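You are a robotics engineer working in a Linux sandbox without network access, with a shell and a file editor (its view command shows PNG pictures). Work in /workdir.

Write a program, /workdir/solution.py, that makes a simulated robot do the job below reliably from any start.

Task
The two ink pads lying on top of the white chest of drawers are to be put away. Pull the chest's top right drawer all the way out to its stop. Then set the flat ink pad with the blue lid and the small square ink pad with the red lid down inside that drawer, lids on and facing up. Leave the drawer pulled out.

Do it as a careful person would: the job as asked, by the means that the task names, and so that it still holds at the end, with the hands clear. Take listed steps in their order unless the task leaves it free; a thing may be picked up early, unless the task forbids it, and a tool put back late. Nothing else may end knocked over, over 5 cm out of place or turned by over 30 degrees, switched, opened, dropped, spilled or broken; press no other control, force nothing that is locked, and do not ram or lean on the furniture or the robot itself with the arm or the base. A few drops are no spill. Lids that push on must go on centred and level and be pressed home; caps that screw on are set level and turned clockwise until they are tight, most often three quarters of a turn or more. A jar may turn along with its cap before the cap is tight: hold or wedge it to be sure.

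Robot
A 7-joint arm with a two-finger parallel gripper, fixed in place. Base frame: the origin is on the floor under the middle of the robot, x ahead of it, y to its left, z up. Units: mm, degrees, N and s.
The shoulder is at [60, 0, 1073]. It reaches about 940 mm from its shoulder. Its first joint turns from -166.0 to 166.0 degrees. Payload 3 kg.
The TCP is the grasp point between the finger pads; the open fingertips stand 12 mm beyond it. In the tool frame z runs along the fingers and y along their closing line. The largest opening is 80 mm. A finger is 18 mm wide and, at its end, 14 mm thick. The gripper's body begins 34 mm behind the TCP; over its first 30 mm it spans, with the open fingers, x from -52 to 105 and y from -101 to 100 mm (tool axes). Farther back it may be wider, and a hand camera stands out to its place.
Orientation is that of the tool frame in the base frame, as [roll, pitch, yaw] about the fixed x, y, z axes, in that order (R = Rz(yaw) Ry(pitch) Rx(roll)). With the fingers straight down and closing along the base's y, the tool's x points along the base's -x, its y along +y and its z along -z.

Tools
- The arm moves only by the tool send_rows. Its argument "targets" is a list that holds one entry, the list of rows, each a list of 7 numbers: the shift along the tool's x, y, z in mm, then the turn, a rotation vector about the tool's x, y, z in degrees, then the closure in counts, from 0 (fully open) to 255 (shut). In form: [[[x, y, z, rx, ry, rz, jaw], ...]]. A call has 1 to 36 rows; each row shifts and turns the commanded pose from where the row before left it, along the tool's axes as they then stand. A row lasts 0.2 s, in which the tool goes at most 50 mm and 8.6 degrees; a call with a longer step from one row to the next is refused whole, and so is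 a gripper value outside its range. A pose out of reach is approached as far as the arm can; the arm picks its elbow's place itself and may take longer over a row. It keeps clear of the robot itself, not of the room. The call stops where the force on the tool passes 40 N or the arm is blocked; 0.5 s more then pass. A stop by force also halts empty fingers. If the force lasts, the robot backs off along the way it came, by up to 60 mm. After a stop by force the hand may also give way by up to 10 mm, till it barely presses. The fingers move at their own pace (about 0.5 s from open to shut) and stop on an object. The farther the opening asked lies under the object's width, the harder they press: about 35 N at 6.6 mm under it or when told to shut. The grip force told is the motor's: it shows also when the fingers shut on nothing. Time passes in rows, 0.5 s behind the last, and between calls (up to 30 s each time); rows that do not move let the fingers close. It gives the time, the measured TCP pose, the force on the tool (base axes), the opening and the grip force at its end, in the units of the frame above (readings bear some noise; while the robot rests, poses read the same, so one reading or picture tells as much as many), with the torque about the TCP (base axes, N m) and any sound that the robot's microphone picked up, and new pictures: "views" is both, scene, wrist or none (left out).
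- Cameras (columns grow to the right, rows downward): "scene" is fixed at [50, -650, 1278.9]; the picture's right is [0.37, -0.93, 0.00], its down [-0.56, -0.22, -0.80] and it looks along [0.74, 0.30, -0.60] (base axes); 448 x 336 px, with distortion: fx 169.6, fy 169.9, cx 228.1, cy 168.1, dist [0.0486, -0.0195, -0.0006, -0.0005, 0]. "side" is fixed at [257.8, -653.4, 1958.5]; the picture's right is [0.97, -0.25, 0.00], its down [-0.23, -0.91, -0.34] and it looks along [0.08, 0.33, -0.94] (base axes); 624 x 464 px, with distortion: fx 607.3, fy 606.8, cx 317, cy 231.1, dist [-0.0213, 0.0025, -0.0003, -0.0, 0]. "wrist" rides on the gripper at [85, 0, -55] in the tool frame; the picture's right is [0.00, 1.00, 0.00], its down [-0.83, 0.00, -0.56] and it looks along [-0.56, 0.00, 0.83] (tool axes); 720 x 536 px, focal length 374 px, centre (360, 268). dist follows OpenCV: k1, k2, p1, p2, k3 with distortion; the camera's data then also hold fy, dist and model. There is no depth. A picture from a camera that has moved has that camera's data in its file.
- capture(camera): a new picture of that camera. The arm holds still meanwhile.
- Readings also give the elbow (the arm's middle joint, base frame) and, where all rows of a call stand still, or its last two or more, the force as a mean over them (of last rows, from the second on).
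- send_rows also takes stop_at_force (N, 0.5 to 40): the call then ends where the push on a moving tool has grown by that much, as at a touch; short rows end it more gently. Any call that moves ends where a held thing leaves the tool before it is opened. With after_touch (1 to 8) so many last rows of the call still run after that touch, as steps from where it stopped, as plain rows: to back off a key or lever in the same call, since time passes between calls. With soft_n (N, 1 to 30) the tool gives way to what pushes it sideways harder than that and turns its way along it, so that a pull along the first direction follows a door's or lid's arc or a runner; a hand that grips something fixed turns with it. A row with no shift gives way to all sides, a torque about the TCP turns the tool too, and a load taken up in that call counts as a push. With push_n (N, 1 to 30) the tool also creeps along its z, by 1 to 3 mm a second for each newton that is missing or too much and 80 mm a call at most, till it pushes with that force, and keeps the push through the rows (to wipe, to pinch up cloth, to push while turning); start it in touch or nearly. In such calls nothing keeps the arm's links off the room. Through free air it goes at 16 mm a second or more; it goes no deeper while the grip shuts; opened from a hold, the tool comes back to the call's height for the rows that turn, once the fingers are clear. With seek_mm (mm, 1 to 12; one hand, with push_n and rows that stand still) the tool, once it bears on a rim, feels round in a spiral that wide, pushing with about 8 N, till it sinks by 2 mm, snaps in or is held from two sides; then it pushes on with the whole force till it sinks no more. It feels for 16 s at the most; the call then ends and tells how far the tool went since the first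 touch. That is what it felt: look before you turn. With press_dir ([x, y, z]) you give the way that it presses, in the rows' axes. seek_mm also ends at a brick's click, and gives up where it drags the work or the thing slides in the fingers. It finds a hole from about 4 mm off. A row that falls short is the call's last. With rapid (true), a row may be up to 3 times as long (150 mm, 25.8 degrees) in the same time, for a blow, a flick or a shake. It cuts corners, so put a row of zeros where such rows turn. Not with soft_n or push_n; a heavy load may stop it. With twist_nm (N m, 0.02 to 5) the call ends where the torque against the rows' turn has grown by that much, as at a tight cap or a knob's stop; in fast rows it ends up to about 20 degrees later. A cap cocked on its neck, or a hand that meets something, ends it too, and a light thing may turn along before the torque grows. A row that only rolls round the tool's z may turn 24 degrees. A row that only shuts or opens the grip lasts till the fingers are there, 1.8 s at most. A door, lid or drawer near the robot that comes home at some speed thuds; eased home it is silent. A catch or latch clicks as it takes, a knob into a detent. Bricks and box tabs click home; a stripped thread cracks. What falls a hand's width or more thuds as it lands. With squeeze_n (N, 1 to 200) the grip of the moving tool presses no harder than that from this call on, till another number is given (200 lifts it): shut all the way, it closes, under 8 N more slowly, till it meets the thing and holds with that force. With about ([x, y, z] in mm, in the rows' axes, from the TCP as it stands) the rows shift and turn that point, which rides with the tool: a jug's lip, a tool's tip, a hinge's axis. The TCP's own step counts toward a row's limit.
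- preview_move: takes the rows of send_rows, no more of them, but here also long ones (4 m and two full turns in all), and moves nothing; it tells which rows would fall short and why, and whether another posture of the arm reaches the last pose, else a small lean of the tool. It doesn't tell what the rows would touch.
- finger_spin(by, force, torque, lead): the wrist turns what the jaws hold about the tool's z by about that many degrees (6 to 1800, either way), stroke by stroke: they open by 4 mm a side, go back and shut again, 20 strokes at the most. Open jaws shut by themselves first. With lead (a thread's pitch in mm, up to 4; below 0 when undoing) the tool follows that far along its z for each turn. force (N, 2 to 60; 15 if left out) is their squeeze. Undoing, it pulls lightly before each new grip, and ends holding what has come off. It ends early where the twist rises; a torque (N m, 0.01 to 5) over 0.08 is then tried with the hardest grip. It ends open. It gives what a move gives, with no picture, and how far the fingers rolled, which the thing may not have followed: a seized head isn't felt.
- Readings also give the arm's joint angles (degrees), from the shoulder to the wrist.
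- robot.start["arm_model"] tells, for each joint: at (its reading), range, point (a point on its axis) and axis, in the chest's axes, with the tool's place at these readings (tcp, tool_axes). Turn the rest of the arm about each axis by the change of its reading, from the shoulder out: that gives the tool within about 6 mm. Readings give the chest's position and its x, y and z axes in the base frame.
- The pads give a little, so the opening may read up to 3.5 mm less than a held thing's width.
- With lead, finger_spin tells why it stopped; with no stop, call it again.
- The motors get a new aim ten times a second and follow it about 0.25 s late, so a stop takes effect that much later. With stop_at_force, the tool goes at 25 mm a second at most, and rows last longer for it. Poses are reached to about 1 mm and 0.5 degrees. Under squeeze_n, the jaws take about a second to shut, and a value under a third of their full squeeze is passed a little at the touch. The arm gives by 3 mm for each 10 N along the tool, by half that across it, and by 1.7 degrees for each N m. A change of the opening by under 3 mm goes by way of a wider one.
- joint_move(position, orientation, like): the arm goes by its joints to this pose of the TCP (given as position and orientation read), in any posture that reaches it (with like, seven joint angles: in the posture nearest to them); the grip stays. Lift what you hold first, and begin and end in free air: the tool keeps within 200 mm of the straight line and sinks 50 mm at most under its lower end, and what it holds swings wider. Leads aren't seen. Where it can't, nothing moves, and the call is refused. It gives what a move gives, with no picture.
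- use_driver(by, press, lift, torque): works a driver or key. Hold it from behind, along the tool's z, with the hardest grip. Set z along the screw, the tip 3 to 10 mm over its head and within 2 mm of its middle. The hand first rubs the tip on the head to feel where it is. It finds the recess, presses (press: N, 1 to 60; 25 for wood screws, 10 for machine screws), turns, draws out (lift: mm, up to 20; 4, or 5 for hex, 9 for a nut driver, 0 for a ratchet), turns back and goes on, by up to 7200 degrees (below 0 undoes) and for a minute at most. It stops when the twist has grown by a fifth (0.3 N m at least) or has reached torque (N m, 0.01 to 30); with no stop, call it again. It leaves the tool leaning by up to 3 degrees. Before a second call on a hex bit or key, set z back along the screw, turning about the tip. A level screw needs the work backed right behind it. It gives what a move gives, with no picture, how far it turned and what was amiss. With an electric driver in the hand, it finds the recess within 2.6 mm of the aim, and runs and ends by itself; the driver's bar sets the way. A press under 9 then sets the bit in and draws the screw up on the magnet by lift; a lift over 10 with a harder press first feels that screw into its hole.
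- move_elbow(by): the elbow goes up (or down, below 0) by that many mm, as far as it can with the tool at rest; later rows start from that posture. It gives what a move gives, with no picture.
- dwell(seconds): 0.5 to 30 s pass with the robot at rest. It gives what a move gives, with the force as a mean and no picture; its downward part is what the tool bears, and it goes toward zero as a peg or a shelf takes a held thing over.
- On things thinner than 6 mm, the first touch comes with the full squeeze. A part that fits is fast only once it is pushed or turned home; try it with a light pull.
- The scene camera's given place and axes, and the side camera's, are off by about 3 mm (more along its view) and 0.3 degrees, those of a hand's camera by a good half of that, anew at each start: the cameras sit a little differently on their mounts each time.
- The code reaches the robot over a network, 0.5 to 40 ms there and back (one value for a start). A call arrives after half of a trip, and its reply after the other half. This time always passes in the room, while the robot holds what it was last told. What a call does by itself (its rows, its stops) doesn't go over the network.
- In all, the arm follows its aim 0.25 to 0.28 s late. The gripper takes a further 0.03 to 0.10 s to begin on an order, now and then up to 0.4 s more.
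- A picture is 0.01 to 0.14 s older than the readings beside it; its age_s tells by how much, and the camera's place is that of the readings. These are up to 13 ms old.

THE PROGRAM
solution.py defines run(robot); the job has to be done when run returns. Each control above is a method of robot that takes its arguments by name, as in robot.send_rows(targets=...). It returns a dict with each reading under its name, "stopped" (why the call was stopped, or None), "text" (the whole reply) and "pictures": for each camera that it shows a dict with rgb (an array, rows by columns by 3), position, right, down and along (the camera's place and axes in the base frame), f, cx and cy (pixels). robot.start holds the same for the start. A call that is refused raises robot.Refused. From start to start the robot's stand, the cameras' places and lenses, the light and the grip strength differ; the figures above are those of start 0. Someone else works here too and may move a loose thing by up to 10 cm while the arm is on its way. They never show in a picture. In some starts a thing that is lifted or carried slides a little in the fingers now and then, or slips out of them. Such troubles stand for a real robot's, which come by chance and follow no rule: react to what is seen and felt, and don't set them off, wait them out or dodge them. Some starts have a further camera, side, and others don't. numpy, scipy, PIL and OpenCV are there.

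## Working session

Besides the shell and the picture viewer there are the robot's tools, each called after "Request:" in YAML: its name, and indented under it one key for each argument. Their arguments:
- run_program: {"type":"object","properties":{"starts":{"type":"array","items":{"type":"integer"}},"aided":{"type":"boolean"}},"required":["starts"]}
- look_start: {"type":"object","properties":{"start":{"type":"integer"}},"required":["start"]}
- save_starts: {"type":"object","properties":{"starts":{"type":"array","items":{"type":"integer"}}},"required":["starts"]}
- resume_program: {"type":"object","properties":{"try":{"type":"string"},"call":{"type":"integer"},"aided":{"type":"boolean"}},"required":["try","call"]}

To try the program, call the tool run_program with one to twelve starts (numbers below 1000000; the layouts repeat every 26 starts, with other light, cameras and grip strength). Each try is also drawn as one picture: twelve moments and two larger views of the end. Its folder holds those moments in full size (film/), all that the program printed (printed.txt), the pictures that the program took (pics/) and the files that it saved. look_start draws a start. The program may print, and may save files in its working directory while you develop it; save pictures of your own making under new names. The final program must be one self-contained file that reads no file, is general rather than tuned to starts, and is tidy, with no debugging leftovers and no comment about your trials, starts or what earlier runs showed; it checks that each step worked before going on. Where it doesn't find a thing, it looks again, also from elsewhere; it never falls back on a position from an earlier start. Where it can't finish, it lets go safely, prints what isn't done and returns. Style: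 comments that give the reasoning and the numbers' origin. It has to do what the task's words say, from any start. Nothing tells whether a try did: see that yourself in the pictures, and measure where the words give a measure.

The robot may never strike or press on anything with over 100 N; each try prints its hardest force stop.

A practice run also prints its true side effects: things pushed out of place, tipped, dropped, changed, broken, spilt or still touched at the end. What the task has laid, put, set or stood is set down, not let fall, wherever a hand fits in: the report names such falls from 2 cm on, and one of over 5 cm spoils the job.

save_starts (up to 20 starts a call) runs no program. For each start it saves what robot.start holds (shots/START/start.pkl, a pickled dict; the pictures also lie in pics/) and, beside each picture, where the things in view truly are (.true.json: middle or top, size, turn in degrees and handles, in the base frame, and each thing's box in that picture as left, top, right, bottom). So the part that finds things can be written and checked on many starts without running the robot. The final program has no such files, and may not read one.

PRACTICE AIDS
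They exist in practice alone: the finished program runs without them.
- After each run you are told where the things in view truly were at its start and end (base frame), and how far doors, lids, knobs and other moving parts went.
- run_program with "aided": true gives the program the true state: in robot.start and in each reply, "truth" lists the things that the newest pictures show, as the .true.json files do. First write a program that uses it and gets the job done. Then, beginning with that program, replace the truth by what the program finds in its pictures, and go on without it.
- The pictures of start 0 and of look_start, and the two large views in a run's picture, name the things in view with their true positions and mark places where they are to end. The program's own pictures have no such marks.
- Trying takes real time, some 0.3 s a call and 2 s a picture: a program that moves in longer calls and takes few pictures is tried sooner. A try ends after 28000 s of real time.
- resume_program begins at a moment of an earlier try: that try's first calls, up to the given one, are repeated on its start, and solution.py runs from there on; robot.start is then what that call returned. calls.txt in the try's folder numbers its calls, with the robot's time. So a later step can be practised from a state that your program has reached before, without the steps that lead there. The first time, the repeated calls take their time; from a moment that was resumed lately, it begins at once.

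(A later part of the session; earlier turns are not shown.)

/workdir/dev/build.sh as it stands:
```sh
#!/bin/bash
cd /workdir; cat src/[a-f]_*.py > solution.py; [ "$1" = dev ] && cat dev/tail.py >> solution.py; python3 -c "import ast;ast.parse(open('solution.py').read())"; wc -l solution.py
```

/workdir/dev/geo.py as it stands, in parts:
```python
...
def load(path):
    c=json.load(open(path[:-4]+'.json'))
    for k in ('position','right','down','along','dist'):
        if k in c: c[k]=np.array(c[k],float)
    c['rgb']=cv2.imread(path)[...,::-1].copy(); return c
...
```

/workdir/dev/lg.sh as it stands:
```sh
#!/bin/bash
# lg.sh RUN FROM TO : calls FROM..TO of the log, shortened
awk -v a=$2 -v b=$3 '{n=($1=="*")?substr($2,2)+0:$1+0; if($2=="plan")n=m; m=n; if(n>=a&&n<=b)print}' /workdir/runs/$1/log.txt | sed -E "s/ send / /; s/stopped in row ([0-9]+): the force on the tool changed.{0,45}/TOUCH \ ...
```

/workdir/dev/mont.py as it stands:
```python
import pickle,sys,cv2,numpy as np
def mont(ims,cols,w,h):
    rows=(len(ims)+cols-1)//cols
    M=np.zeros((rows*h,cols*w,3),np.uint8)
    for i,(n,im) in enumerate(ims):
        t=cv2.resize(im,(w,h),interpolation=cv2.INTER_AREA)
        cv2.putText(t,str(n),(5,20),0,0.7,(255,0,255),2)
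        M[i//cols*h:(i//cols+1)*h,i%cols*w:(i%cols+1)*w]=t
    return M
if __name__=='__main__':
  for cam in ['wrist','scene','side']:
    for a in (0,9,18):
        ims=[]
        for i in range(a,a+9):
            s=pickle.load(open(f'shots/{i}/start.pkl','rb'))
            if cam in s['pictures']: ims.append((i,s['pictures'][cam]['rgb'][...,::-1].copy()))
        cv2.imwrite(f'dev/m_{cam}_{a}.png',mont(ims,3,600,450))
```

```bash
cd /workdir && dev/lg.sh 053_start8 51 62; echo ......; dev/lg.sh 053_start8 105 150; ls runs/053_start8/pics | head -50
```

```text
51 1 look t107.6 p[ -56.3 -367.1 914.3] F[0.1, 0.5, -1.4] op 67.9 q[-42 38 16 88 -12 55 -68] e[ 365 -213 1274]
* @51 slippage( blu) -> [0.5 0.4]
52 1 t108.4 p[ -46.1 -367.1 912.5] F[1.1, 0.2, -0.9] op 67.9 q[-42 36 16 92 -12 54 -68] e[ 373 -209 1279]
53 12 t111.9 p[-45.8 -79.1 913.4] F[0.2, 0.0, 0.1] op 73.4 q[ -76 35 27 96 -19 53 -177] e[ 398 -83 1287] thud
* @53 carry( blu [236. -24.]) !! a move was stopped: forced drop
* @53 fetch( blu Lid([ -56.9 -374.5 880. ],90.1,tilt 0.0) -1) !! a move was stopped: forced drop
* @53 let_go() -> None
54 1 t112.7 p[-45.6 -80.1 929.6] F[0.1, 0.7, -0.4] op 73.4 q[ -77 34 27 96 -18 55 -178] e[ 403 -84 1298]
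55 1 t113.7 p[-45.6 -80.1 929.8] F[-0.6, -0.5, -0.2] op 79.5 q[ -77 34 27 96 -18 55 -178] e[ 403 -84 1298]
56 1 t114.4 p[-46.8 -79.9 929.6] F[-0.2, 0.0, -1.1] op 79.5 q[ -76 34 27 96 -18 55 -178] e[ 400 -83 1295]
57 6 t116.2 p[ -6.5 -84.7 1000.3] F[0.8, 1.3, 0.7] op 79.5 q[ -79 12 24 129 -23 7 -163] e[ 487 -125 1367]
58 1 look t116.9 p[ -6.2 -84.6 1000.6] F[-0.3, -0.1, 0.0] op 79.5 q[ -79 12 24 129 -23 7 -163] e[ 487 -125 1367]
59 25 t122.6 p[ 210.6 -1.4 1040. ] F[-0.9, -0.1, 0.3] op 79.5 q[-71 -8 5 131 -4 70 -20] e[ 585 -169 1396]
60 1 look t123.3 p[ 210.1 -1.3 1040.2] F[0.7, 0.2, -0.7] op 79.5 q[-71 -8 5 131 -4 70 -20] e[ 587 -169 1398]
* @60 see_drawer() -> ( 344.2)
61 25 t129.3 p[124.4 0.9 928.8] F[-0.6, 0.6, 1.0] op 79.5 q[ -62 8 -2 131 0 41 -200] e[ 501 -133 1372]
62 1 look t130.1 p[124.5 1.1 929. ] F[0.1, 0.6, 0.1] op 79.5 q[ -62 8 -2 131 0 41 -200] e[ 501 -133 1372]
* @62 locate( blu) -> (Lid([ 86.2 -35.8 736. ],5.0,tilt 20.2) )
* plan -> (5.0 ([ 86. -22.]))
* @62 press_home( blu Lid([ 86.2 -35.8 736. ],5.0,tilt 20.2) [-0.2 13.8]) -> False
* @62 leave( blu Lid([ 86.2 -35.8 736. ],5.0,tilt 20.2)) !! the hand cannot get at the blue ink pad
* @62 fetch( blu Lid([ 86.2 -35.8 736. ],5.0,tilt 20.2) -1) !! the hand cannot get at the blue ink pad
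* @62 put_away( blu) -> False
......
105 1 look t208.5 p[ -2. -36.6 913.3] F[-0.1, 0.6, 0.3] op 37.6 q[ -65 26 8 106 -4 47 -190] e[ 417 -115 1318]
* @105 slippage( red) -> [0. 0.]
106 2 t209.5 p[-46. -37.3 913.4] F[-0.2, -0.2, 0.6] op 37.6 q[ -63 33 7 95 -5 52 -189] e[ 388 -112 1290]
107 1 t210.2 p[-45.6 -37. 913.3] F[0.0, -0.8, 0.6] op 37.6 q[ -63 33 7 95 -5 52 -189] e[ 388 -112 1290]
108 5 t211.9 p[ 58.5 23.8 914. ] F[-0.1, 0.6, -0.5] op 37.6 q[ -70 20 6 116 -3 44 -197] e[ 450 -104 1340]
109 8 t214.1 p[232.8 24.4 780.5] F[1.0, 0.2, -0.8] op 0.0 q[ -85 20 10 147 -15 14 -197] e[ 473 -69 1341]
110 1 look t215.1 p[233.3 24.4 780.4] F[0.6, 0.4, -0.1] op 0.0 q[ -85 20 10 147 -15 14 -197] e[ 473 -69 1341] stopped in row 1: the held thing left the tool; the commanded pose is now the measured one
* @110 slippage( red) !! the red ink pad slipped from the fingers
* @110 carry( red [234. 24.]) !! the red ink pad slipped from the fingers
* @110 fetch( red Lid([ -2.1 -37. 880. ],89.7,tilt 0.0) 1) !! the red ink pad slipped from the fingers
* @110 let_go() -> None
111 6 t216.8 p[232.8 23.8 929.8] F[0.3, -0.1, -0.7] op 0.0 q[ -89 -5 17 148 3 37 -209] e[ 567 -163 1397]
112 1 t218.0 p[232.7 23.8 929.9] F[-0.3, -0.3, -0.7] op 79.5 q[ -89 -5 17 148 2 37 -209] e[ 567 -163 1397]
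113 1 t218.7 p[232.7 23.8 929.9] F[0.4, -0.9, 0.4] op 79.5 q[ -89 -5 17 148 2 37 -209] e[ 567 -163 1397]
114 1 t219.4 p[213.1 1.1 929.7] F[0.8, 0.8, -0.4] op 79.5 q[ -87 -4 19 147 2 37 -205] e[ 564 -159 1393]
115 1 look t220.1 p[212.5 1.1 929.3] F[0.0, -0.3, -1.0] op 79.5 q[ -87 -4 19 147 2 37 -205] e[ 562 -162 1393]
* @115 locate( red) -> (Lid([234.8 25.1 719. ],89.7,tilt 0.0) )
* plan -> (89.7 ([212. 26.] [184. 6.]))
116 1 t221.3 p[234.7 24.3 929.7] F[0.2, 0.4, -0.5] op 79.5 q[ -88 -6 16 149 2 37 -209] e[ 570 -162 1394]
117 1 t222.4 p[234.8 24.4 929.7] F[0.2, -0.7, -0.2] op 0.1 q[ -88 -6 16 149 2 37 -209] e[ 570 -162 1394]
118 8 t224.5 p[237.1 24.4 781.1] F[-0.3, -0.4, -0.2] op 0.1 q[ -86 20 11 148 -16 14 -196] e[ 474 -67 1343]
119 1 t225.2 p[233.7 25.2 779.4] F[-0.3, 0.4, -0.6] op 0.1 q[ -86 20 10 147 -16 14 -196] e[ 470 -66 1341]
120 19 {'stop_at_force': 3.0} t229.4 p[234.8 26.1 731.1] F[-1.1, 0.3, 1.8] op 0.1 q[ -84 29 6 144 -24 8 -189] e[ 441 -42 1310] TOUCH 18 blue [ 81.4 -37.6 720. ] y-175 t17]
* @120 touch_lid( red [234.8 25. 731. ]) -> None
121 4 {'push_n': 20.0} t230.7 p[233.1 27.2 731. ] F[-1.2, 1.9, 17.4] op 0.1 q[ -84 30 6 144 -24 8 -189] e[ 441 -42 1306]
* @121 seat_lid( red) -> None
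122 14 {'push_n': 5.0} t234.1 p[183.4 7.4 731.2] F[-0.5, -0.8, 4.7] op 0.1 q[ -80 32 9 137 -23 12 -186] e[ 421 -49 1297]
* @122 press_home( red Lid([234.8 25.1 719. ],89.7,tilt 0.0) [-50.8 -19.1]) -> True
* @122 fetch( red Lid([234.8 25.1 719. ],89.7,tilt 0.0) 1) -> None
123 8 t236.2 p[183.6 7.3 926.6] F[0.5, 0.2, 0.0] op 0.1 q[ -91 1 24 141 -1 38 -202] e[ 540 -142 1387]
124 1 t237.3 p[183.5 7.2 926.8] F[0.0, 0.2, 0.2] op 79.6 q[ -91 1 24 141 -1 38 -202] e[ 542 -141 1389]
125 1 t238.0 p[183.4 7.2 930. ] F[0.1, 0.7, 0.3] op 79.6 q[ -91 1 24 141 0 38 -202] e[ 542 -143 1388]
126 1 t238.9 p[214.8 -0.6 931.3] F[-0.6, 0.2, -0.1] op 79.6 q[ -91 -5 23 147 3 37 -206] e[ 567 -166 1395]
127 1 look t240.3 p[214.4 -1.5 931.1] F[0.0, -0.4, -0.4] op 79.6 q[ -91 -5 23 147 3 37 -205] e[ 567 -166 1395]
* @127 locate( red) -> (Lid([182.6 7.3 719. ],89.9,tilt 0.0) )
* plan -> (179.9 ([194. 14.] [216. 14.]))
128 1 t241.6 p[183.3 -26. 929.7] F[0.0, -0.2, -0.2] op 79.6 q[ -88 -1 24 143 1 38 -200] e[ 549 -155 1388]
129 1 t242.5 p[183.5 -25.7 929.7] F[-0.9, 0.6, 0.4] op 50.6 q[ -88 -1 24 143 1 38 -200] e[ 549 -153 1391]
130 8 t244.6 p[183.7 -22.7 779.8] F[-0.4, -0.3, -0.9] op 50.6 q[ -84 23 16 142 -22 17 -184] e[ 455 -68 1333]
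131 1 t245.3 p[182.8 -25.5 780.3] F[0.1, 0.1, -1.0] op 50.6 q[ -84 23 16 142 -22 17 -183] e[ 455 -72 1331]
132 19 {'stop_at_force': 3.0} t249.5 p[181.8 -25.8 731.1] F[0.3, -0.5, 0.3] op 50.6 q[ -79 32 10 138 -27 12 -179] e[ 418 -59 1298] TOUCH 18 blue [ 80.7 -36.8 720. ] y-175 t17]
* @132 touch_lid( red [182.6 -25. 731. ]) -> None
133 4 {'push_n': 20.0} t250.8 p[180.6 -25.6 730.9] F[-0.9, 2.7, 17.8] op 50.6 q[ -79 32 10 138 -27 12 -180] e[ 420 -60 1299]
* @133 seat_lid( red) -> None
134 9 {'push_n': 5.0} t253.1 p[214.5 -19.2 731.4] F[0.3, 0.7, 6.3] op 50.4 q[ -80 30 8 144 -29 8 -180] e[ 430 -59 1311]
* @134 press_home( red Lid([182.6 7.3 719. ],89.9,tilt 0.0) [33.4 6.7]) -> True
* @134 fetch( red Lid([182.6 7.3 719. ],89.9,tilt 0.0) 1) -> None
135 8 t256.0 p[214.3 -18. 927.6] F[-1.0, -0.1, 0.0] op 50.4 q[ -95 -6 29 148 5 36 -205] e[ 565 -171 1396]
136 1 t256.9 p[214.3 -18. 927.6] F[0.1, -0.8, -0.4] op 79.6 q[ -95 -6 29 148 5 36 -205] e[ 565 -171 1396]
137 1 t257.6 p[214.2 -17.7 929.9] F[-0.7, -0.5, -0.1] op 79.6 q[ -95 -6 29 148 5 37 -205] e[ 565 -173 1396]
138 2 t259.3 p[163.3 -0.7 930.4] F[-0.1, -0.2, 0.3] op 79.6 q[ -95 3 28 138 -2 39 -199] e[ 534 -134 1382]
139 1 look t260.0 p[163.3 -0.7 930.4] F[-0.4, -0.9, 0.5] op 79.6 q[ -95 3 28 138 -2 39 -199] e[ 534 -134 1382]
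* @139 locate( red) -> (Lid([216.9 13.9 719. ],179.8,tilt 0.0) )
* plan -> (449.8 ([212. 22.] [196. 22.] [184. 10.]))
140 2 t261.4 p[216.8 23.4 930.2] F[-0.5, 0.3, 0.3] op 79.6 q[ -96 -3 25 146 2 38 -208] e[ 560 -154 1395]
141 1 t263.0 p[216.7 23.3 930.3] F[0.7, 0.8, 0.2] op 7.2 q[ -96 -3 25 145 2 38 -208] e[ 560 -154 1395]
142 8 t265.1 p[216. 25.7 780.4] F[0.8, -0.3, 1.0] op 7.2 q[ -92 22 17 144 -23 16 -190] e[ 474 -51 1333]
143 19 {'stop_at_force': 3.0} t269.2 p[216.3 25.5 731.3] F[0.8, -0.3, 0.9] op 7.2 q[ -87 31 10 140 -29 11 -185] e[ 440 -34 1302] TOUCH 18 blue [ 80. -37.5 720. ] y-175 t17]
* @143 touch_lid( red [216.9 25. 731. ]) -> None
144 4 {'push_n': 20.0} t270.5 p[216. 26. 730.7] F[-1.0, 2.2, 18.2] op 7.2 q[ -87 31 10 140 -29 10 -185] e[ 439 -33 1300]
* @144 seat_lid( red) -> None
145 9 {'push_n': 5.0} t272.8 p[183.6 22.6 731.1] F[-0.3, 0.9, 4.9] op 7.2 q[ -86 33 12 135 -27 14 -184] e[ 429 -34 1295]
* @145 press_home( red Lid([216.9 13.9 719. ],179.8,tilt 0.0) [-32.9 -3.9]) -> True
* @145 fetch( red Lid([216.9 13.9 719. ],179.8,tilt 0.0) 1) -> None
146 8 t275.1 p[185.5 21. 928.2] F[0.0, -0.4, -0.1] op 7.2 q[ -98 2 29 140 -1 38 -203] e[ 543 -138 1390]
147 1 t276.2 p[185.5 21.2 928.2] F[-0.6, 0.8, 0.3] op 80.0 q[ -98 2 29 140 -1 38 -203] e[ 540 -137 1386]
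148 1 t276.9 p[184.6 21.4 929.8] F[0.5, -0.9, 0.2] op 80.0 q[ -98 2 29 140 -1 39 -203] e[ 544 -136 1386]
149 1 t277.6 p[197.8 1.2 930. ] F[0.1, -0.1, 1.0] op 80.0 q[ -97 -2 29 144 2 37 -204] e[ 554 -154 1391]
150 1 look t278.4 p[197.8 1.3 930.5] F[-0.5, -0.2, 0.1] op 80.0 q[ -97 -2 29 144 2 37 -204] e[ 554 -154 1391]
* @150 locate( red) -> (Lid([182.7 11. 719. ],90.0,tilt 0.0) )
* plan -> (180.0 ([198. 26.] [228. 26.] [232. 22.]))
000_scene.json
000_scene.png
000_side.json
000_side.png
000_wrist.json
000_wrist.png
002_wrist.json
002_wrist.png
005_wrist.json
005_wrist.png
007_wrist.json
007_wrist.png
010_wrist.json
010_wrist.png
029_wrist.json
029_wrist.png
043_wrist.json
043_wrist.png
047_wrist.json
047_wrist.png
050_wrist.json
050_wrist.png
054_wrist.json
054_wrist.png
064_wrist.json
064_wrist.png
072_wrist.json
072_wrist.png
075_wrist.json
075_wrist.png
078_wrist.json
078_wrist.png
083_wrist.json
083_wrist.png
087_wrist.json
087_wrist.png
090_wrist.json
090_wrist.png
098_wrist.json
098_wrist.png
106_wrist.json
106_wrist.png
110_wrist.json
110_wrist.png
113_wrist.json
113_wrist.png
116_wrist.json
116_wrist.png
118_wrist.json
118_wrist.png
```

View /workdir/runs/053_start8/film.png

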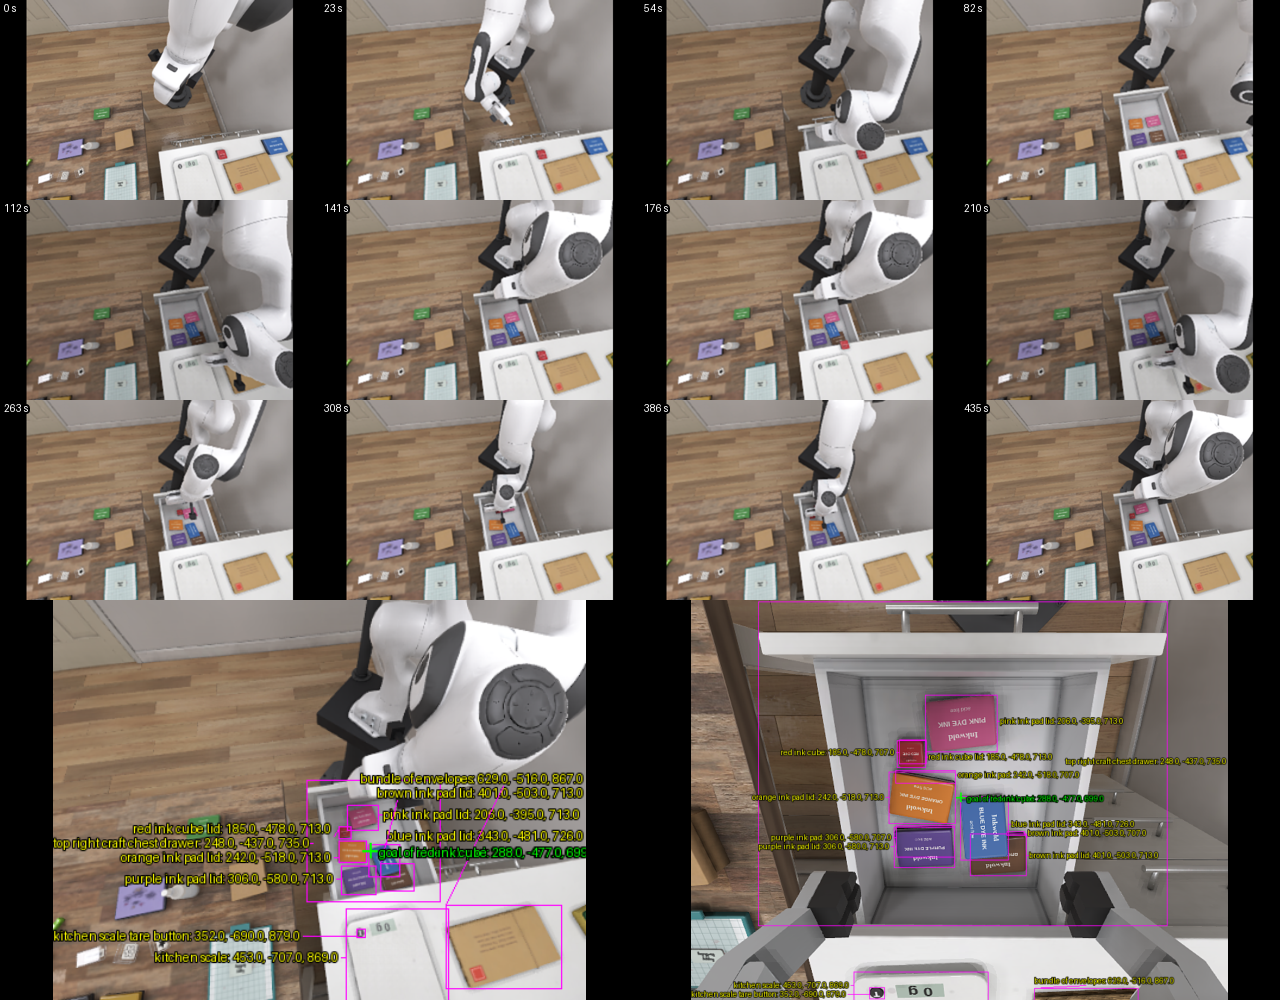

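```bash
cd /workdir && ls runs/053_start8/pics/*.png | tr '\n' ' ' | sed 's#runs/053_start8/pics/##g'; echo; cat dev/show.py; grep -n "look" runs/053_start8/log.txt | awk '{print $1}' | tr '\n' ' '
```

```text
000_scene.png 000_side.png 000_wrist.png 002_wrist.png 005_wrist.png 007_wrist.png 010_wrist.png 029_wrist.png 043_wrist.png 047_wrist.png 050_wrist.png 054_wrist.png 064_wrist.png 072_wrist.png 075_wrist.png 078_wrist.png 083_wrist.png 087_wrist.png 090_wrist.png 098_wrist.png 106_wrist.png 110_wrist.png 113_wrist.png 116_wrist.png 118_wrist.png 121_wrist.png 128_wrist.png 134_wrist.png 139_wrist.png 153_wrist.png 166_wrist.png 179_wrist.png 192_wrist.png 205_wrist.png 209_wrist.png 212_wrist.png 220_wrist.png 222_wrist.png 228_wrist.png 241_wrist.png 254_wrist.png 267_wrist.png 271_wrist.png 274_wrist.png 278_wrist.png 
import sys,cv2,os
sys.path.insert(0,'/workdir/dev')
from mont import mont
# show.py out cols width files...
out,cols,w=sys.argv[1],int(sys.argv[2]),int(sys.argv[3])
ims=[(os.path.basename(os.path.dirname(os.path.dirname(f)))[:3]+':'+os.path.basename(f)[:-4],cv2.imread(f)) for f in sys.argv[4:]]
cv2.imwrite(out,mont(ims,cols,w,int(w*536/720)))
```

```bash
cd /workdir/runs/053_start8/pics && python3 /workdir/dev/show.py /workdir/dev/v.png 4 400 050_wrist.png 072_wrist.png 075_wrist.png 083_wrist.png 113_wrist.png 128_wrist.png 134_wrist.png 139_wrist.png 153_wrist.png 166_wrist.png 179_wrist.png 192_wrist.png
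```

```text
(no output)
```

View /workdir/dev/v.png

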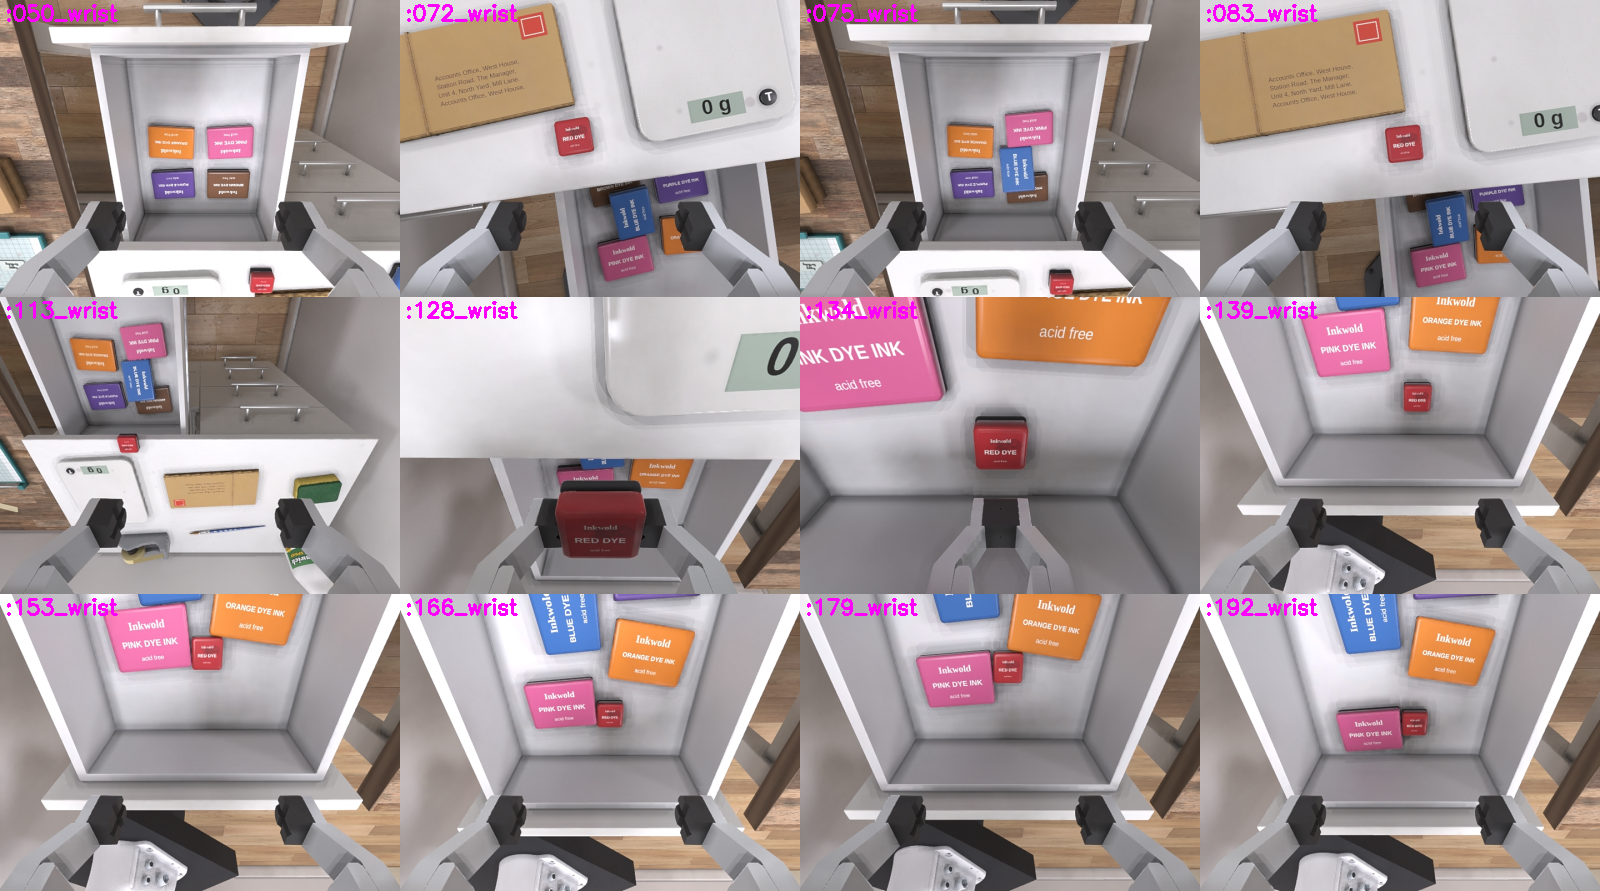

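```bash
cd /workdir && python3 - <<'E'
import pickle,glob
s=pickle.load(open(sorted(glob.glob('shots/*/start.pkl'))[0],'rb'))
am=s['arm_model']
print(am.keys() if isinstance(am,dict) else type(am))
for j in am['joints']: print(j['at'],j['range'])
E
grep -h -o "q\[[^]]*\]" runs/051_*/log.txt | tr -d 'q[]' | awk '{if($7<m)m=$7; if($7>M)M=$7} END{print m,M}'
dev/lg.sh 053_start6 108 122; dev/lg.sh 053_start6 61 86
```

```text
dict_keys(['at', 'range', 'point', 'axis', 'slides', 'tcp', 'tool_axes'])
-210 84
108 1 look t200.1 p[126.3 0.4 929.6] F[-0.2, -0.2, 0.8] op 80.0 q[ -21 2 11 139 -1 39 -190] e[ 513 -65 1383]
* @108 locate( blu) -> (Lid([110.8 -32.6 739.2],25.3,tilt 0.0) )
* plan -> (25.3 ([110. -20.]))
109 1 t201.2 p[124.5 -24.7 930.4] F[0.0, 0.7, 0.1] op 80.0 q[ -19 2 12 139 0 38 -187] e[ 514 -71 1384]
110 1 t202.3 p[124. -24.3 930.4] F[0.1, -0.9, -0.1] op 0.0 q[ -19 2 12 139 0 38 -187] e[ 513 -71 1383]
111 8 t204.5 p[123. -24. 780.1] F[0.0, -0.6, -0.1] op 0.0 q[ -17 24 8 138 -10 18 -180] e[ 408 -37 1325]
112 1 t205.2 p[125.6 -25.1 780.2] F[-0.6, -0.1, 0.6] op 0.0 q[ -17 24 8 139 -10 18 -180] e[ 408 -38 1328]
113 12 {'stop_at_force': 3.0} t208.0 p[127. -24.1 750.9] F[-1.2, 0.5, 2.5] op 0.0 q[ -16 29 6 137 -12 14 -179] e[ 389 -32 1308] TOUCH 12 blue [108.4 -31.9 726. ] y-155 t0]
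* @113 touch_lid( blu [125. -25. 751.2]) -> None
114 4 {'push_n': 20.0} t209.3 p[125.2 -24.2 750.4] F[-2.5, -0.2, 18.5] op 0.0 q[ -16 29 6 137 -12 14 -178] e[ 388 -32 1309] pop, pop
115 4 {'push_n': 30.0} t210.7 p[124.2 -23.7 749.9] F[-3.4, 0.2, 30.5] op 0.0 q[ -16 29 6 137 -12 14 -178] e[ 387 -33 1308] pop
* @115 seat_lid( blu) -> None
116 4 {'push_n': 5.0} t212.0 p[126.4 -12.6 750.4] F[-1.1, 1.2, 4.3] op 0.0 q[ -17 29 7 137 -12 14 -180] e[ 390 -23 1309]
* @116 press_home( blu Lid([110.8 -32.6 739.2],25.3,tilt 0.0) [-0.8 12.6]) -> True
* @116 fetch( blu Lid([110.8 -32.6 739.2],25.3,tilt 0.0) -1) -> None
117 8 t214.1 p[127.9 -12.5 926.4] F[-0.8, 0.2, 0.0] op 0.0 q[ -24 2 16 140 -1 38 -188] e[ 514 -68 1387] snap, snap, snap
118 1 t215.4 p[127.8 -12.3 926.4] F[-0.4, -0.1, -0.6] op 80.1 q[ -24 2 16 140 -1 38 -188] e[ 514 -68 1387]
119 1 t216.2 p[128.1 -12.3 930.6] F[0.7, -0.7, 0.0] op 80.1 q[ -24 2 16 140 0 38 -188] e[ 515 -68 1384]
120 1 t216.9 p[124.7 0.1 929.9] F[0.1, 0.2, -0.3] op 80.1 q[ -25 2 15 139 -1 38 -189] e[ 512 -65 1384]
121 1 look t217.6 p[124.9 0. 929.8] F[0.2, 0.4, -0.9] op 80.1 q[ -25 2 15 139 -1 38 -189] e[ 512 -65 1384]
* @121 locate( blu) -> (Lid([109.1 -20.4 738.7],25.4,tilt 0.0) )
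* plan -> (25.4 ())
122 1 t218.8 p[124.9 -0.1 929.8] F[0.5, 0.5, -0.4] op 80.1 q[ -25 2 15 139 -1 38 -189] e[ 512 -65 1384]
61 1 look t118.2 p[124.4 -0.4 928.8] F[0.5, -0.1, 0.0] op 79.6 q[ -44 3 34 139 -3 38 -188] e[ 512 -58 1384]
* @61 locate( blu) -> (Lid([ 72.4 -20.9 719. ],178.4,tilt 0.0) )
* plan -> (358.4 ())
62 1 t119.6 p[124.4 -0.4 930.1] F[-0.2, 0.7, -0.4] op 79.6 q[ -44 3 34 139 -3 39 -188] e[ 513 -59 1385]
63 25 t125.2 p[ 209.1 -0.8 1041.5] F[-1.4, -0.8, -1.1] op 79.6 q[-62 -23 48 137 14 72 -24] e[ 585 -179 1386]
64 join t127.4 p[ 208.8 -1.1 1041.2] F[0.1, 0.3, -0.1] op 79.6 q[-11 -15 0 138 -2 70 -10] e[ 611 -85 1397]
65 1 look t128.1 p[ 208.8 -1. 1041.5] F[0.1, -0.4, 1.1] op 79.6 q[-11 -15 0 138 -2 70 -10] e[ 611 -85 1397]
* @65 see_drawer() -> ( 344.2)
* @65 choose_spot( blu Lid([ 72.4 -20.9 719. ],178.4,tilt 0.0) -1) -> [236. -24.]
66 5 t130.0 p[ 79.6 -23. 929. ] F[-0.1, 0.1, 0.4] op 79.6 q[ -9 9 2 130 -1 42 -4] e[ 478 -70 1371]
67 4 t131.4 p[ 82.3 -17.4 779.9] F[-0.2, 0.2, -0.1] op 79.6 q[ -9 28 1 130 -2 22 -4] e[ 387 -51 1312]
68 1 t132.2 p[ 79.8 -21. 781.5] F[-0.4, 0.6, 0.1] op 79.6 q[ -9 28 2 130 -2 22 -4] e[ 386 -54 1313]
69 1 look t132.9 p[ 79.9 -21.1 781.3] F[0.3, 0.6, 0.0] op 79.6 q[ -9 28 2 130 -2 22 -4] e[ 386 -54 1313]
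* @69 hover( blu Lid([ 72.4 -20.9 719. ],178.4,tilt 0.0) [ 8. -0.2 0. ] ) !! the blue ink pad is no longer where it was
* @69 pick( blu Lid([ 72.4 -20.9 719. ],178.4,tilt 0.0) 358.4) !! the blue ink pad is no longer where it was
* @69 fetch( blu Lid([ 72.4 -20.9 719. ],178.4,tilt 0.0) -1) !! the blue ink pad is no longer where it was
* @69 let_go() -> None
70 6 t135.0 p[ 80.4 -21.9 929.1] F[0.2, 0.1, -1.0] op 79.6 q[ -9 8 2 131 0 41 -5] e[ 479 -65 1372]
71 1 t135.7 p[ 80.6 -21.8 929.7] F[0.8, 0.5, -0.7] op 79.6 q[ -9 8 2 131 0 41 -5] e[ 479 -65 1372]
72 1 t136.4 p[ 80.6 -21.8 929.5] F[0.0, -0.3, -0.2] op 79.6 q[ -9 8 2 131 0 41 -5] e[ 479 -65 1372]
73 23 t141.6 p[123.4 -0.3 929.7] F[0.7, -0.1, -0.5] op 79.6 q[ -20 3 10 139 -1 38 -189] e[ 514 -65 1384]
74 1 look t142.3 p[123.4 -0.3 929.7] F[-0.4, 0.7, 0.6] op 79.6 q[ -20 3 10 139 -1 38 -189] e[ 514 -65 1384]
* @74 locate( blu) -> (Lid([ 72.6 -21.2 719. ],178.2,tilt 0.0) )
* plan -> (358.2 ())
75 1 t143.8 p[123.4 -0.3 929.7] F[-0.5, -0.4, -0.1] op 79.6 q[ -20 3 10 139 -1 38 -189] e[ 514 -65 1384]
76 25 t149.3 p[ 211.5 -0.1 1040.7] F[0.5, -0.2, 0.5] op 79.6 q[-33 -16 21 138 3 70 -15] e[ 603 -115 1398]
77 join t150.7 p[ 211.9 0.1 1040.8] F[-0.1, -0.1, -0.1] op 79.6 q[-11 -15 0 138 -2 70 -10] e[ 609 -84 1402]
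78 1 look t151.4 p[ 211.8 -0.2 1040.7] F[0.2, 0.1, 0.6] op 79.6 q[-11 -15 0 138 -2 70 -10] e[ 609 -84 1402]
* @78 see_drawer() -> ( 344.8)
* @78 choose_spot( blu Lid([ 72.6 -21.2 719. ],178.2,tilt 0.0) -1) -> [236. -24.]
79 5 t153.2 p[ 80.2 -21.8 929.8] F[0.6, 0.4, 0.0] op 79.6 q[ -9 9 2 130 -1 41 -4] e[ 480 -67 1372]
80 4 t154.5 p[ 81.3 -21.8 780.9] F[1.1, -0.1, 0.1] op 79.6 q[ -8 28 1 130 -2 22 -4] e[ 387 -53 1314]
81 1 look t155.2 p[ 81.6 -21.9 780.8] F[1.0, -0.4, 0.6] op 79.6 q[ -8 28 1 130 -2 22 -4] e[ 391 -56 1313]
* @81 hover( blu Lid([ 72.6 -21.2 719. ],178.2,tilt 0.0) [ 8. -0.2 0. ] ) !! the blue ink pad is no longer where it was
* @81 pick( blu Lid([ 72.6 -21.2 719. ],178.2,tilt 0.0) 358.2) !! the blue ink pad is no longer where it was
* @81 fetch( blu Lid([ 72.6 -21.2 719. ],178.2,tilt 0.0) -1) !! the blue ink pad is no longer where it was
* @81 let_go() -> None
82 6 t157.2 p[ 82.3 -19. 930. ] F[-0.6, 0.0, 1.1] op 79.6 q[ -9 8 2 131 0 41 -5] e[ 484 -66 1375]
83 1 t157.9 p[ 81.8 -19. 930.1] F[-0.7, -0.8, 0.6] op 79.6 q[ -9 8 2 131 0 41 -5] e[ 484 -66 1375]
84 23 t163.0 p[123.2 -1.7 928.3] F[0.4, -0.1, -1.1] op 79.6 q[ -20 3 10 138 0 39 -190] e[ 510 -64 1385]
85 1 look t163.7 p[123.3 -1.7 928.3] F[0.3, 0.6, 0.0] op 79.6 q[ -20 3 10 138 0 39 -190] e[ 511 -63 1384]
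* @85 locate( blu) -> (Lid([ 65.8 -20.3 736.6],179.8,tilt 0.0) )
* plan -> (359.8 ())
86 1 t164.9 p[123.6 -2. 930.9] F[-0.5, 0.7, -0.1] op 79.6 q[ -20 3 10 138 0 39 -190] e[ 512 -66 1386]Traceback (most recent call last):
  File "<stdin>", line 5, in <module>
KeyError: 'joints'
```

```bash
cd /workdir && python3 - <<'E'
import pickle,glob
s=pickle.load(open(sorted(glob.glob('shots/*/start.pkl'))[0],'rb'))
am=s['arm_model']
print(am['at']); print(am['range'])
E
for r in runs/051_*; do echo -n "$r "; grep -h -o "F(\[[^)]*)" $r/log.txt | tail -1 | tr -d '\n'; grep -h -o "q\[[^]]*\]" $r/log.txt | tr -d 'q[]' | awk '{if($7<m)m=$7; if($7>M)M=$7} END{print "  q7",m,M}'; done; cat dev/mkdrop2.sh dev/drop2.py; cat dev/tail.py
```

```text
[-1.07, -30.28, -45.06, 125.62, -21.42, 77.71, -37.2]
[[-164.0, 164.0], [-99.0, 99.0], [-164.0, 164.0], [6.0, 174.0], [-164.0, 164.0], [-33.0, 179.0], [-209.0, 119.0]]
runs/051_start4004 F([ 374.7 -565.7],135.03)  q7 -209 33
runs/051_start4109 F([599.5 482.8],224.94)  q7 -182 17
runs/051_start4214 F([664.4 -83.9],179.98)  q7 -210 8
runs/051_start4319 F([564.8 447. ],225.04)  q7 -195 62
runs/051_start4427 F([494.4 517.6],224.93)  q7 -180 84
runs/051_start4512 F([636.  445.8],225.29)  q7 -188 9
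runs/051_start4610 F([ 375.1 -565.3],135.06)  q7 -209 40
runs/051_start4715 F([601.4 481.6],224.98)  q7 -182 15
runs/051_start4820 F([665.8 -84.7],180.10)  q7 -207 7
runs/051_start4925 F([564.4 445.4],225.05)  q7 -195 15
runs/051_start5017 F([635.8 445.6],225.06)  q7 -192 10
runs/051_start5120 F([601.4 482.3],225.03)  q7 -186 48
#!/bin/bash
cd /workdir; dev/build.sh dev; echo "PLAN = $1" >> solution.py; cat dev/drop2.py >> solution.py

# ---- forced drops anywhere along the carry
import random, os
random.seed(os.urandom(8))
_go0, _carry0 = Arm._go, Job.carry
_LEFT = {BLUE: list(PLAN), RED: list(PLAN)}; _AT = [None, 0]
def _carry1(job, pad, spot):
    _AT[:] = None, pad.width
    if _LEFT[pad] and job.arm.point[0] < 0:
        zone = _LEFT[pad].pop(0); p = job.arm.point
        lane = 40 + abs(p[0] + 46) + abs(p[1] - np.clip(p[1], -79, 79))
        _AT[0] = {'top': random.uniform(30, lane * 0.7 + 15), 'edge': lane + random.uniform(-20, 140), 'box': lane + random.uniform(140, 330)}[zone]
    try: return _carry0(job, pad, spot)
    finally: _AT[0] = None
def _go1(s, point, axes, step, **o):
    if _AT[0] is not None:
        d = np.linalg.norm(np.asarray(point, float) - s.point)
        if _AT[0] < d:
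            rows = s._rows(np.asarray(point, float), axes, step); k = int(_AT[0] / d * len(rows)); _AT[0] = None
            s.jaw = round(255 * (1 - (_AT[1] + 5) / MAX_OPENING))
            for r in rows[k:]: r[6] = s.jaw
            s._send(rows[:k + 3]); print('forced drop row', k, 'of', len(rows), s.point)
            return 'forced drop'
        _AT[0] -= d
    return _go0(s, point, axes, step, **o)
Arm._go, Job.carry = _go1, _carry1


# ---- development logging
import functools, sys
np.set_printoptions(precision=1, suppress=True, linewidth=220)
_LOG = []; _N = [0]
def _fmt(x):
    if isinstance(x, Lid): return f"Lid({x.top},{heading_of(x.axes[:,0]):.1f},tilt {np.degrees(np.arccos(np.clip(x.axes[2,2],-1,1))):.1f})"
    if isinstance(x, Pad): return x.name[:3]
    if isinstance(x, (View, Job, Arm)) or callable(x): return ""
    if isinstance(x, np.ndarray): return str(x) if x.size < 5 else ""
    if isinstance(x, (tuple, list)): return "(" + " ".join(map(_fmt, x)) + ")"
    if isinstance(x, float): return f"{x:.1f}"
    if isinstance(x, Frame): return f"F({x.origin[:2]},{x.heading:.2f})"
    return str(x)
def _wrap(owner, name):
    f = getattr(owner, name)
    @functools.wraps(f)
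    def g(*a, **k):
        try:
            r = f(*a, **k)
        except Exception as e:
            _LOG.append(f"* @{_N[0]} {name}{_fmt(a)} !! {e}"); raise
        _LOG.append(f"* @{_N[0]} {name}{_fmt(a)} -> {_fmt(r)}" + (f" travel {a[0].travel:.1f}" if 'pull' in name else "") + (f" {_fmt(a[0].arm.frame)}" if name in ('find_chest','survey') else "") + (f" rel {a[0].arm.axes.T@(r.top-a[0].arm.point)}" if name=='held_lid' else ""))
        return r
    setattr(owner, name, g)
for _n in list(vars(Job)):
    if not _n.startswith('_') and _n not in ('surface', 'hand_fits', 'look_down', 'clutter', 'within_box', 'places_to_look', 'spot_lid'): _wrap(Job, _n)
_pg = plan_grasp
def plan_grasp(*a):
    r = _pg(*a); _LOG.append(f"* plan -> {_fmt(r)}"); return r
class _Spy:
    def __init__(s, robot): s.r = robot; s.start = robot.start; s.Refused = robot.Refused; s.n = 0; s.job = None
    def __getattr__(s, name):
        f = getattr(s.r, name)
        def g(**k):
            l = f(**k); s.n += 1; _N[0] = s.n
            fr = _JOB[0].arm.frame
            o = {x: k[x] for x in k if x not in ('targets', 'press_dir', 'camera', 'position', 'orientation', 'like')}
            t = ""
            for th in (l.get('truth') or []):
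                if th['name'].startswith(('blue ink', 'red ink', 'bundle')): t += f" [{th['name'].replace(' ink pad','').replace(' ink cube','').replace('bundle of envelopes','env')} {fr.from_base(th['centre'])} y{(th.get('yaw',0)-fr.heading+180)%360-180:.0f} t{th.get('tilt')}]"
            if 'position' in l:
                _LOG.append(f"{s.n} {name[:4]} {len(k['targets'][0]) if 'targets' in k else ''} {o or ''} t{l['time']} p{fr.from_base(l['position'])} F{l['force']} op {l['opening']} q{np.round(l['joint angles']).astype(int)} e{np.round(fr.from_base(l['elbow'])).astype(int)} {(l['stopped'] or '')[:90]} {l.get('heard','')}{t}")
            return l
        return g
_JOB = []
_init = Job.__init__
def _init2(s, robot): _JOB[:] = [s]; _init(s, robot)
Job.__init__ = _init2
_run = run
def run(robot):
    try: _run(_Spy(robot))
    finally: open('log.txt', 'w').write("\n".join(_LOG) + "\n")
```

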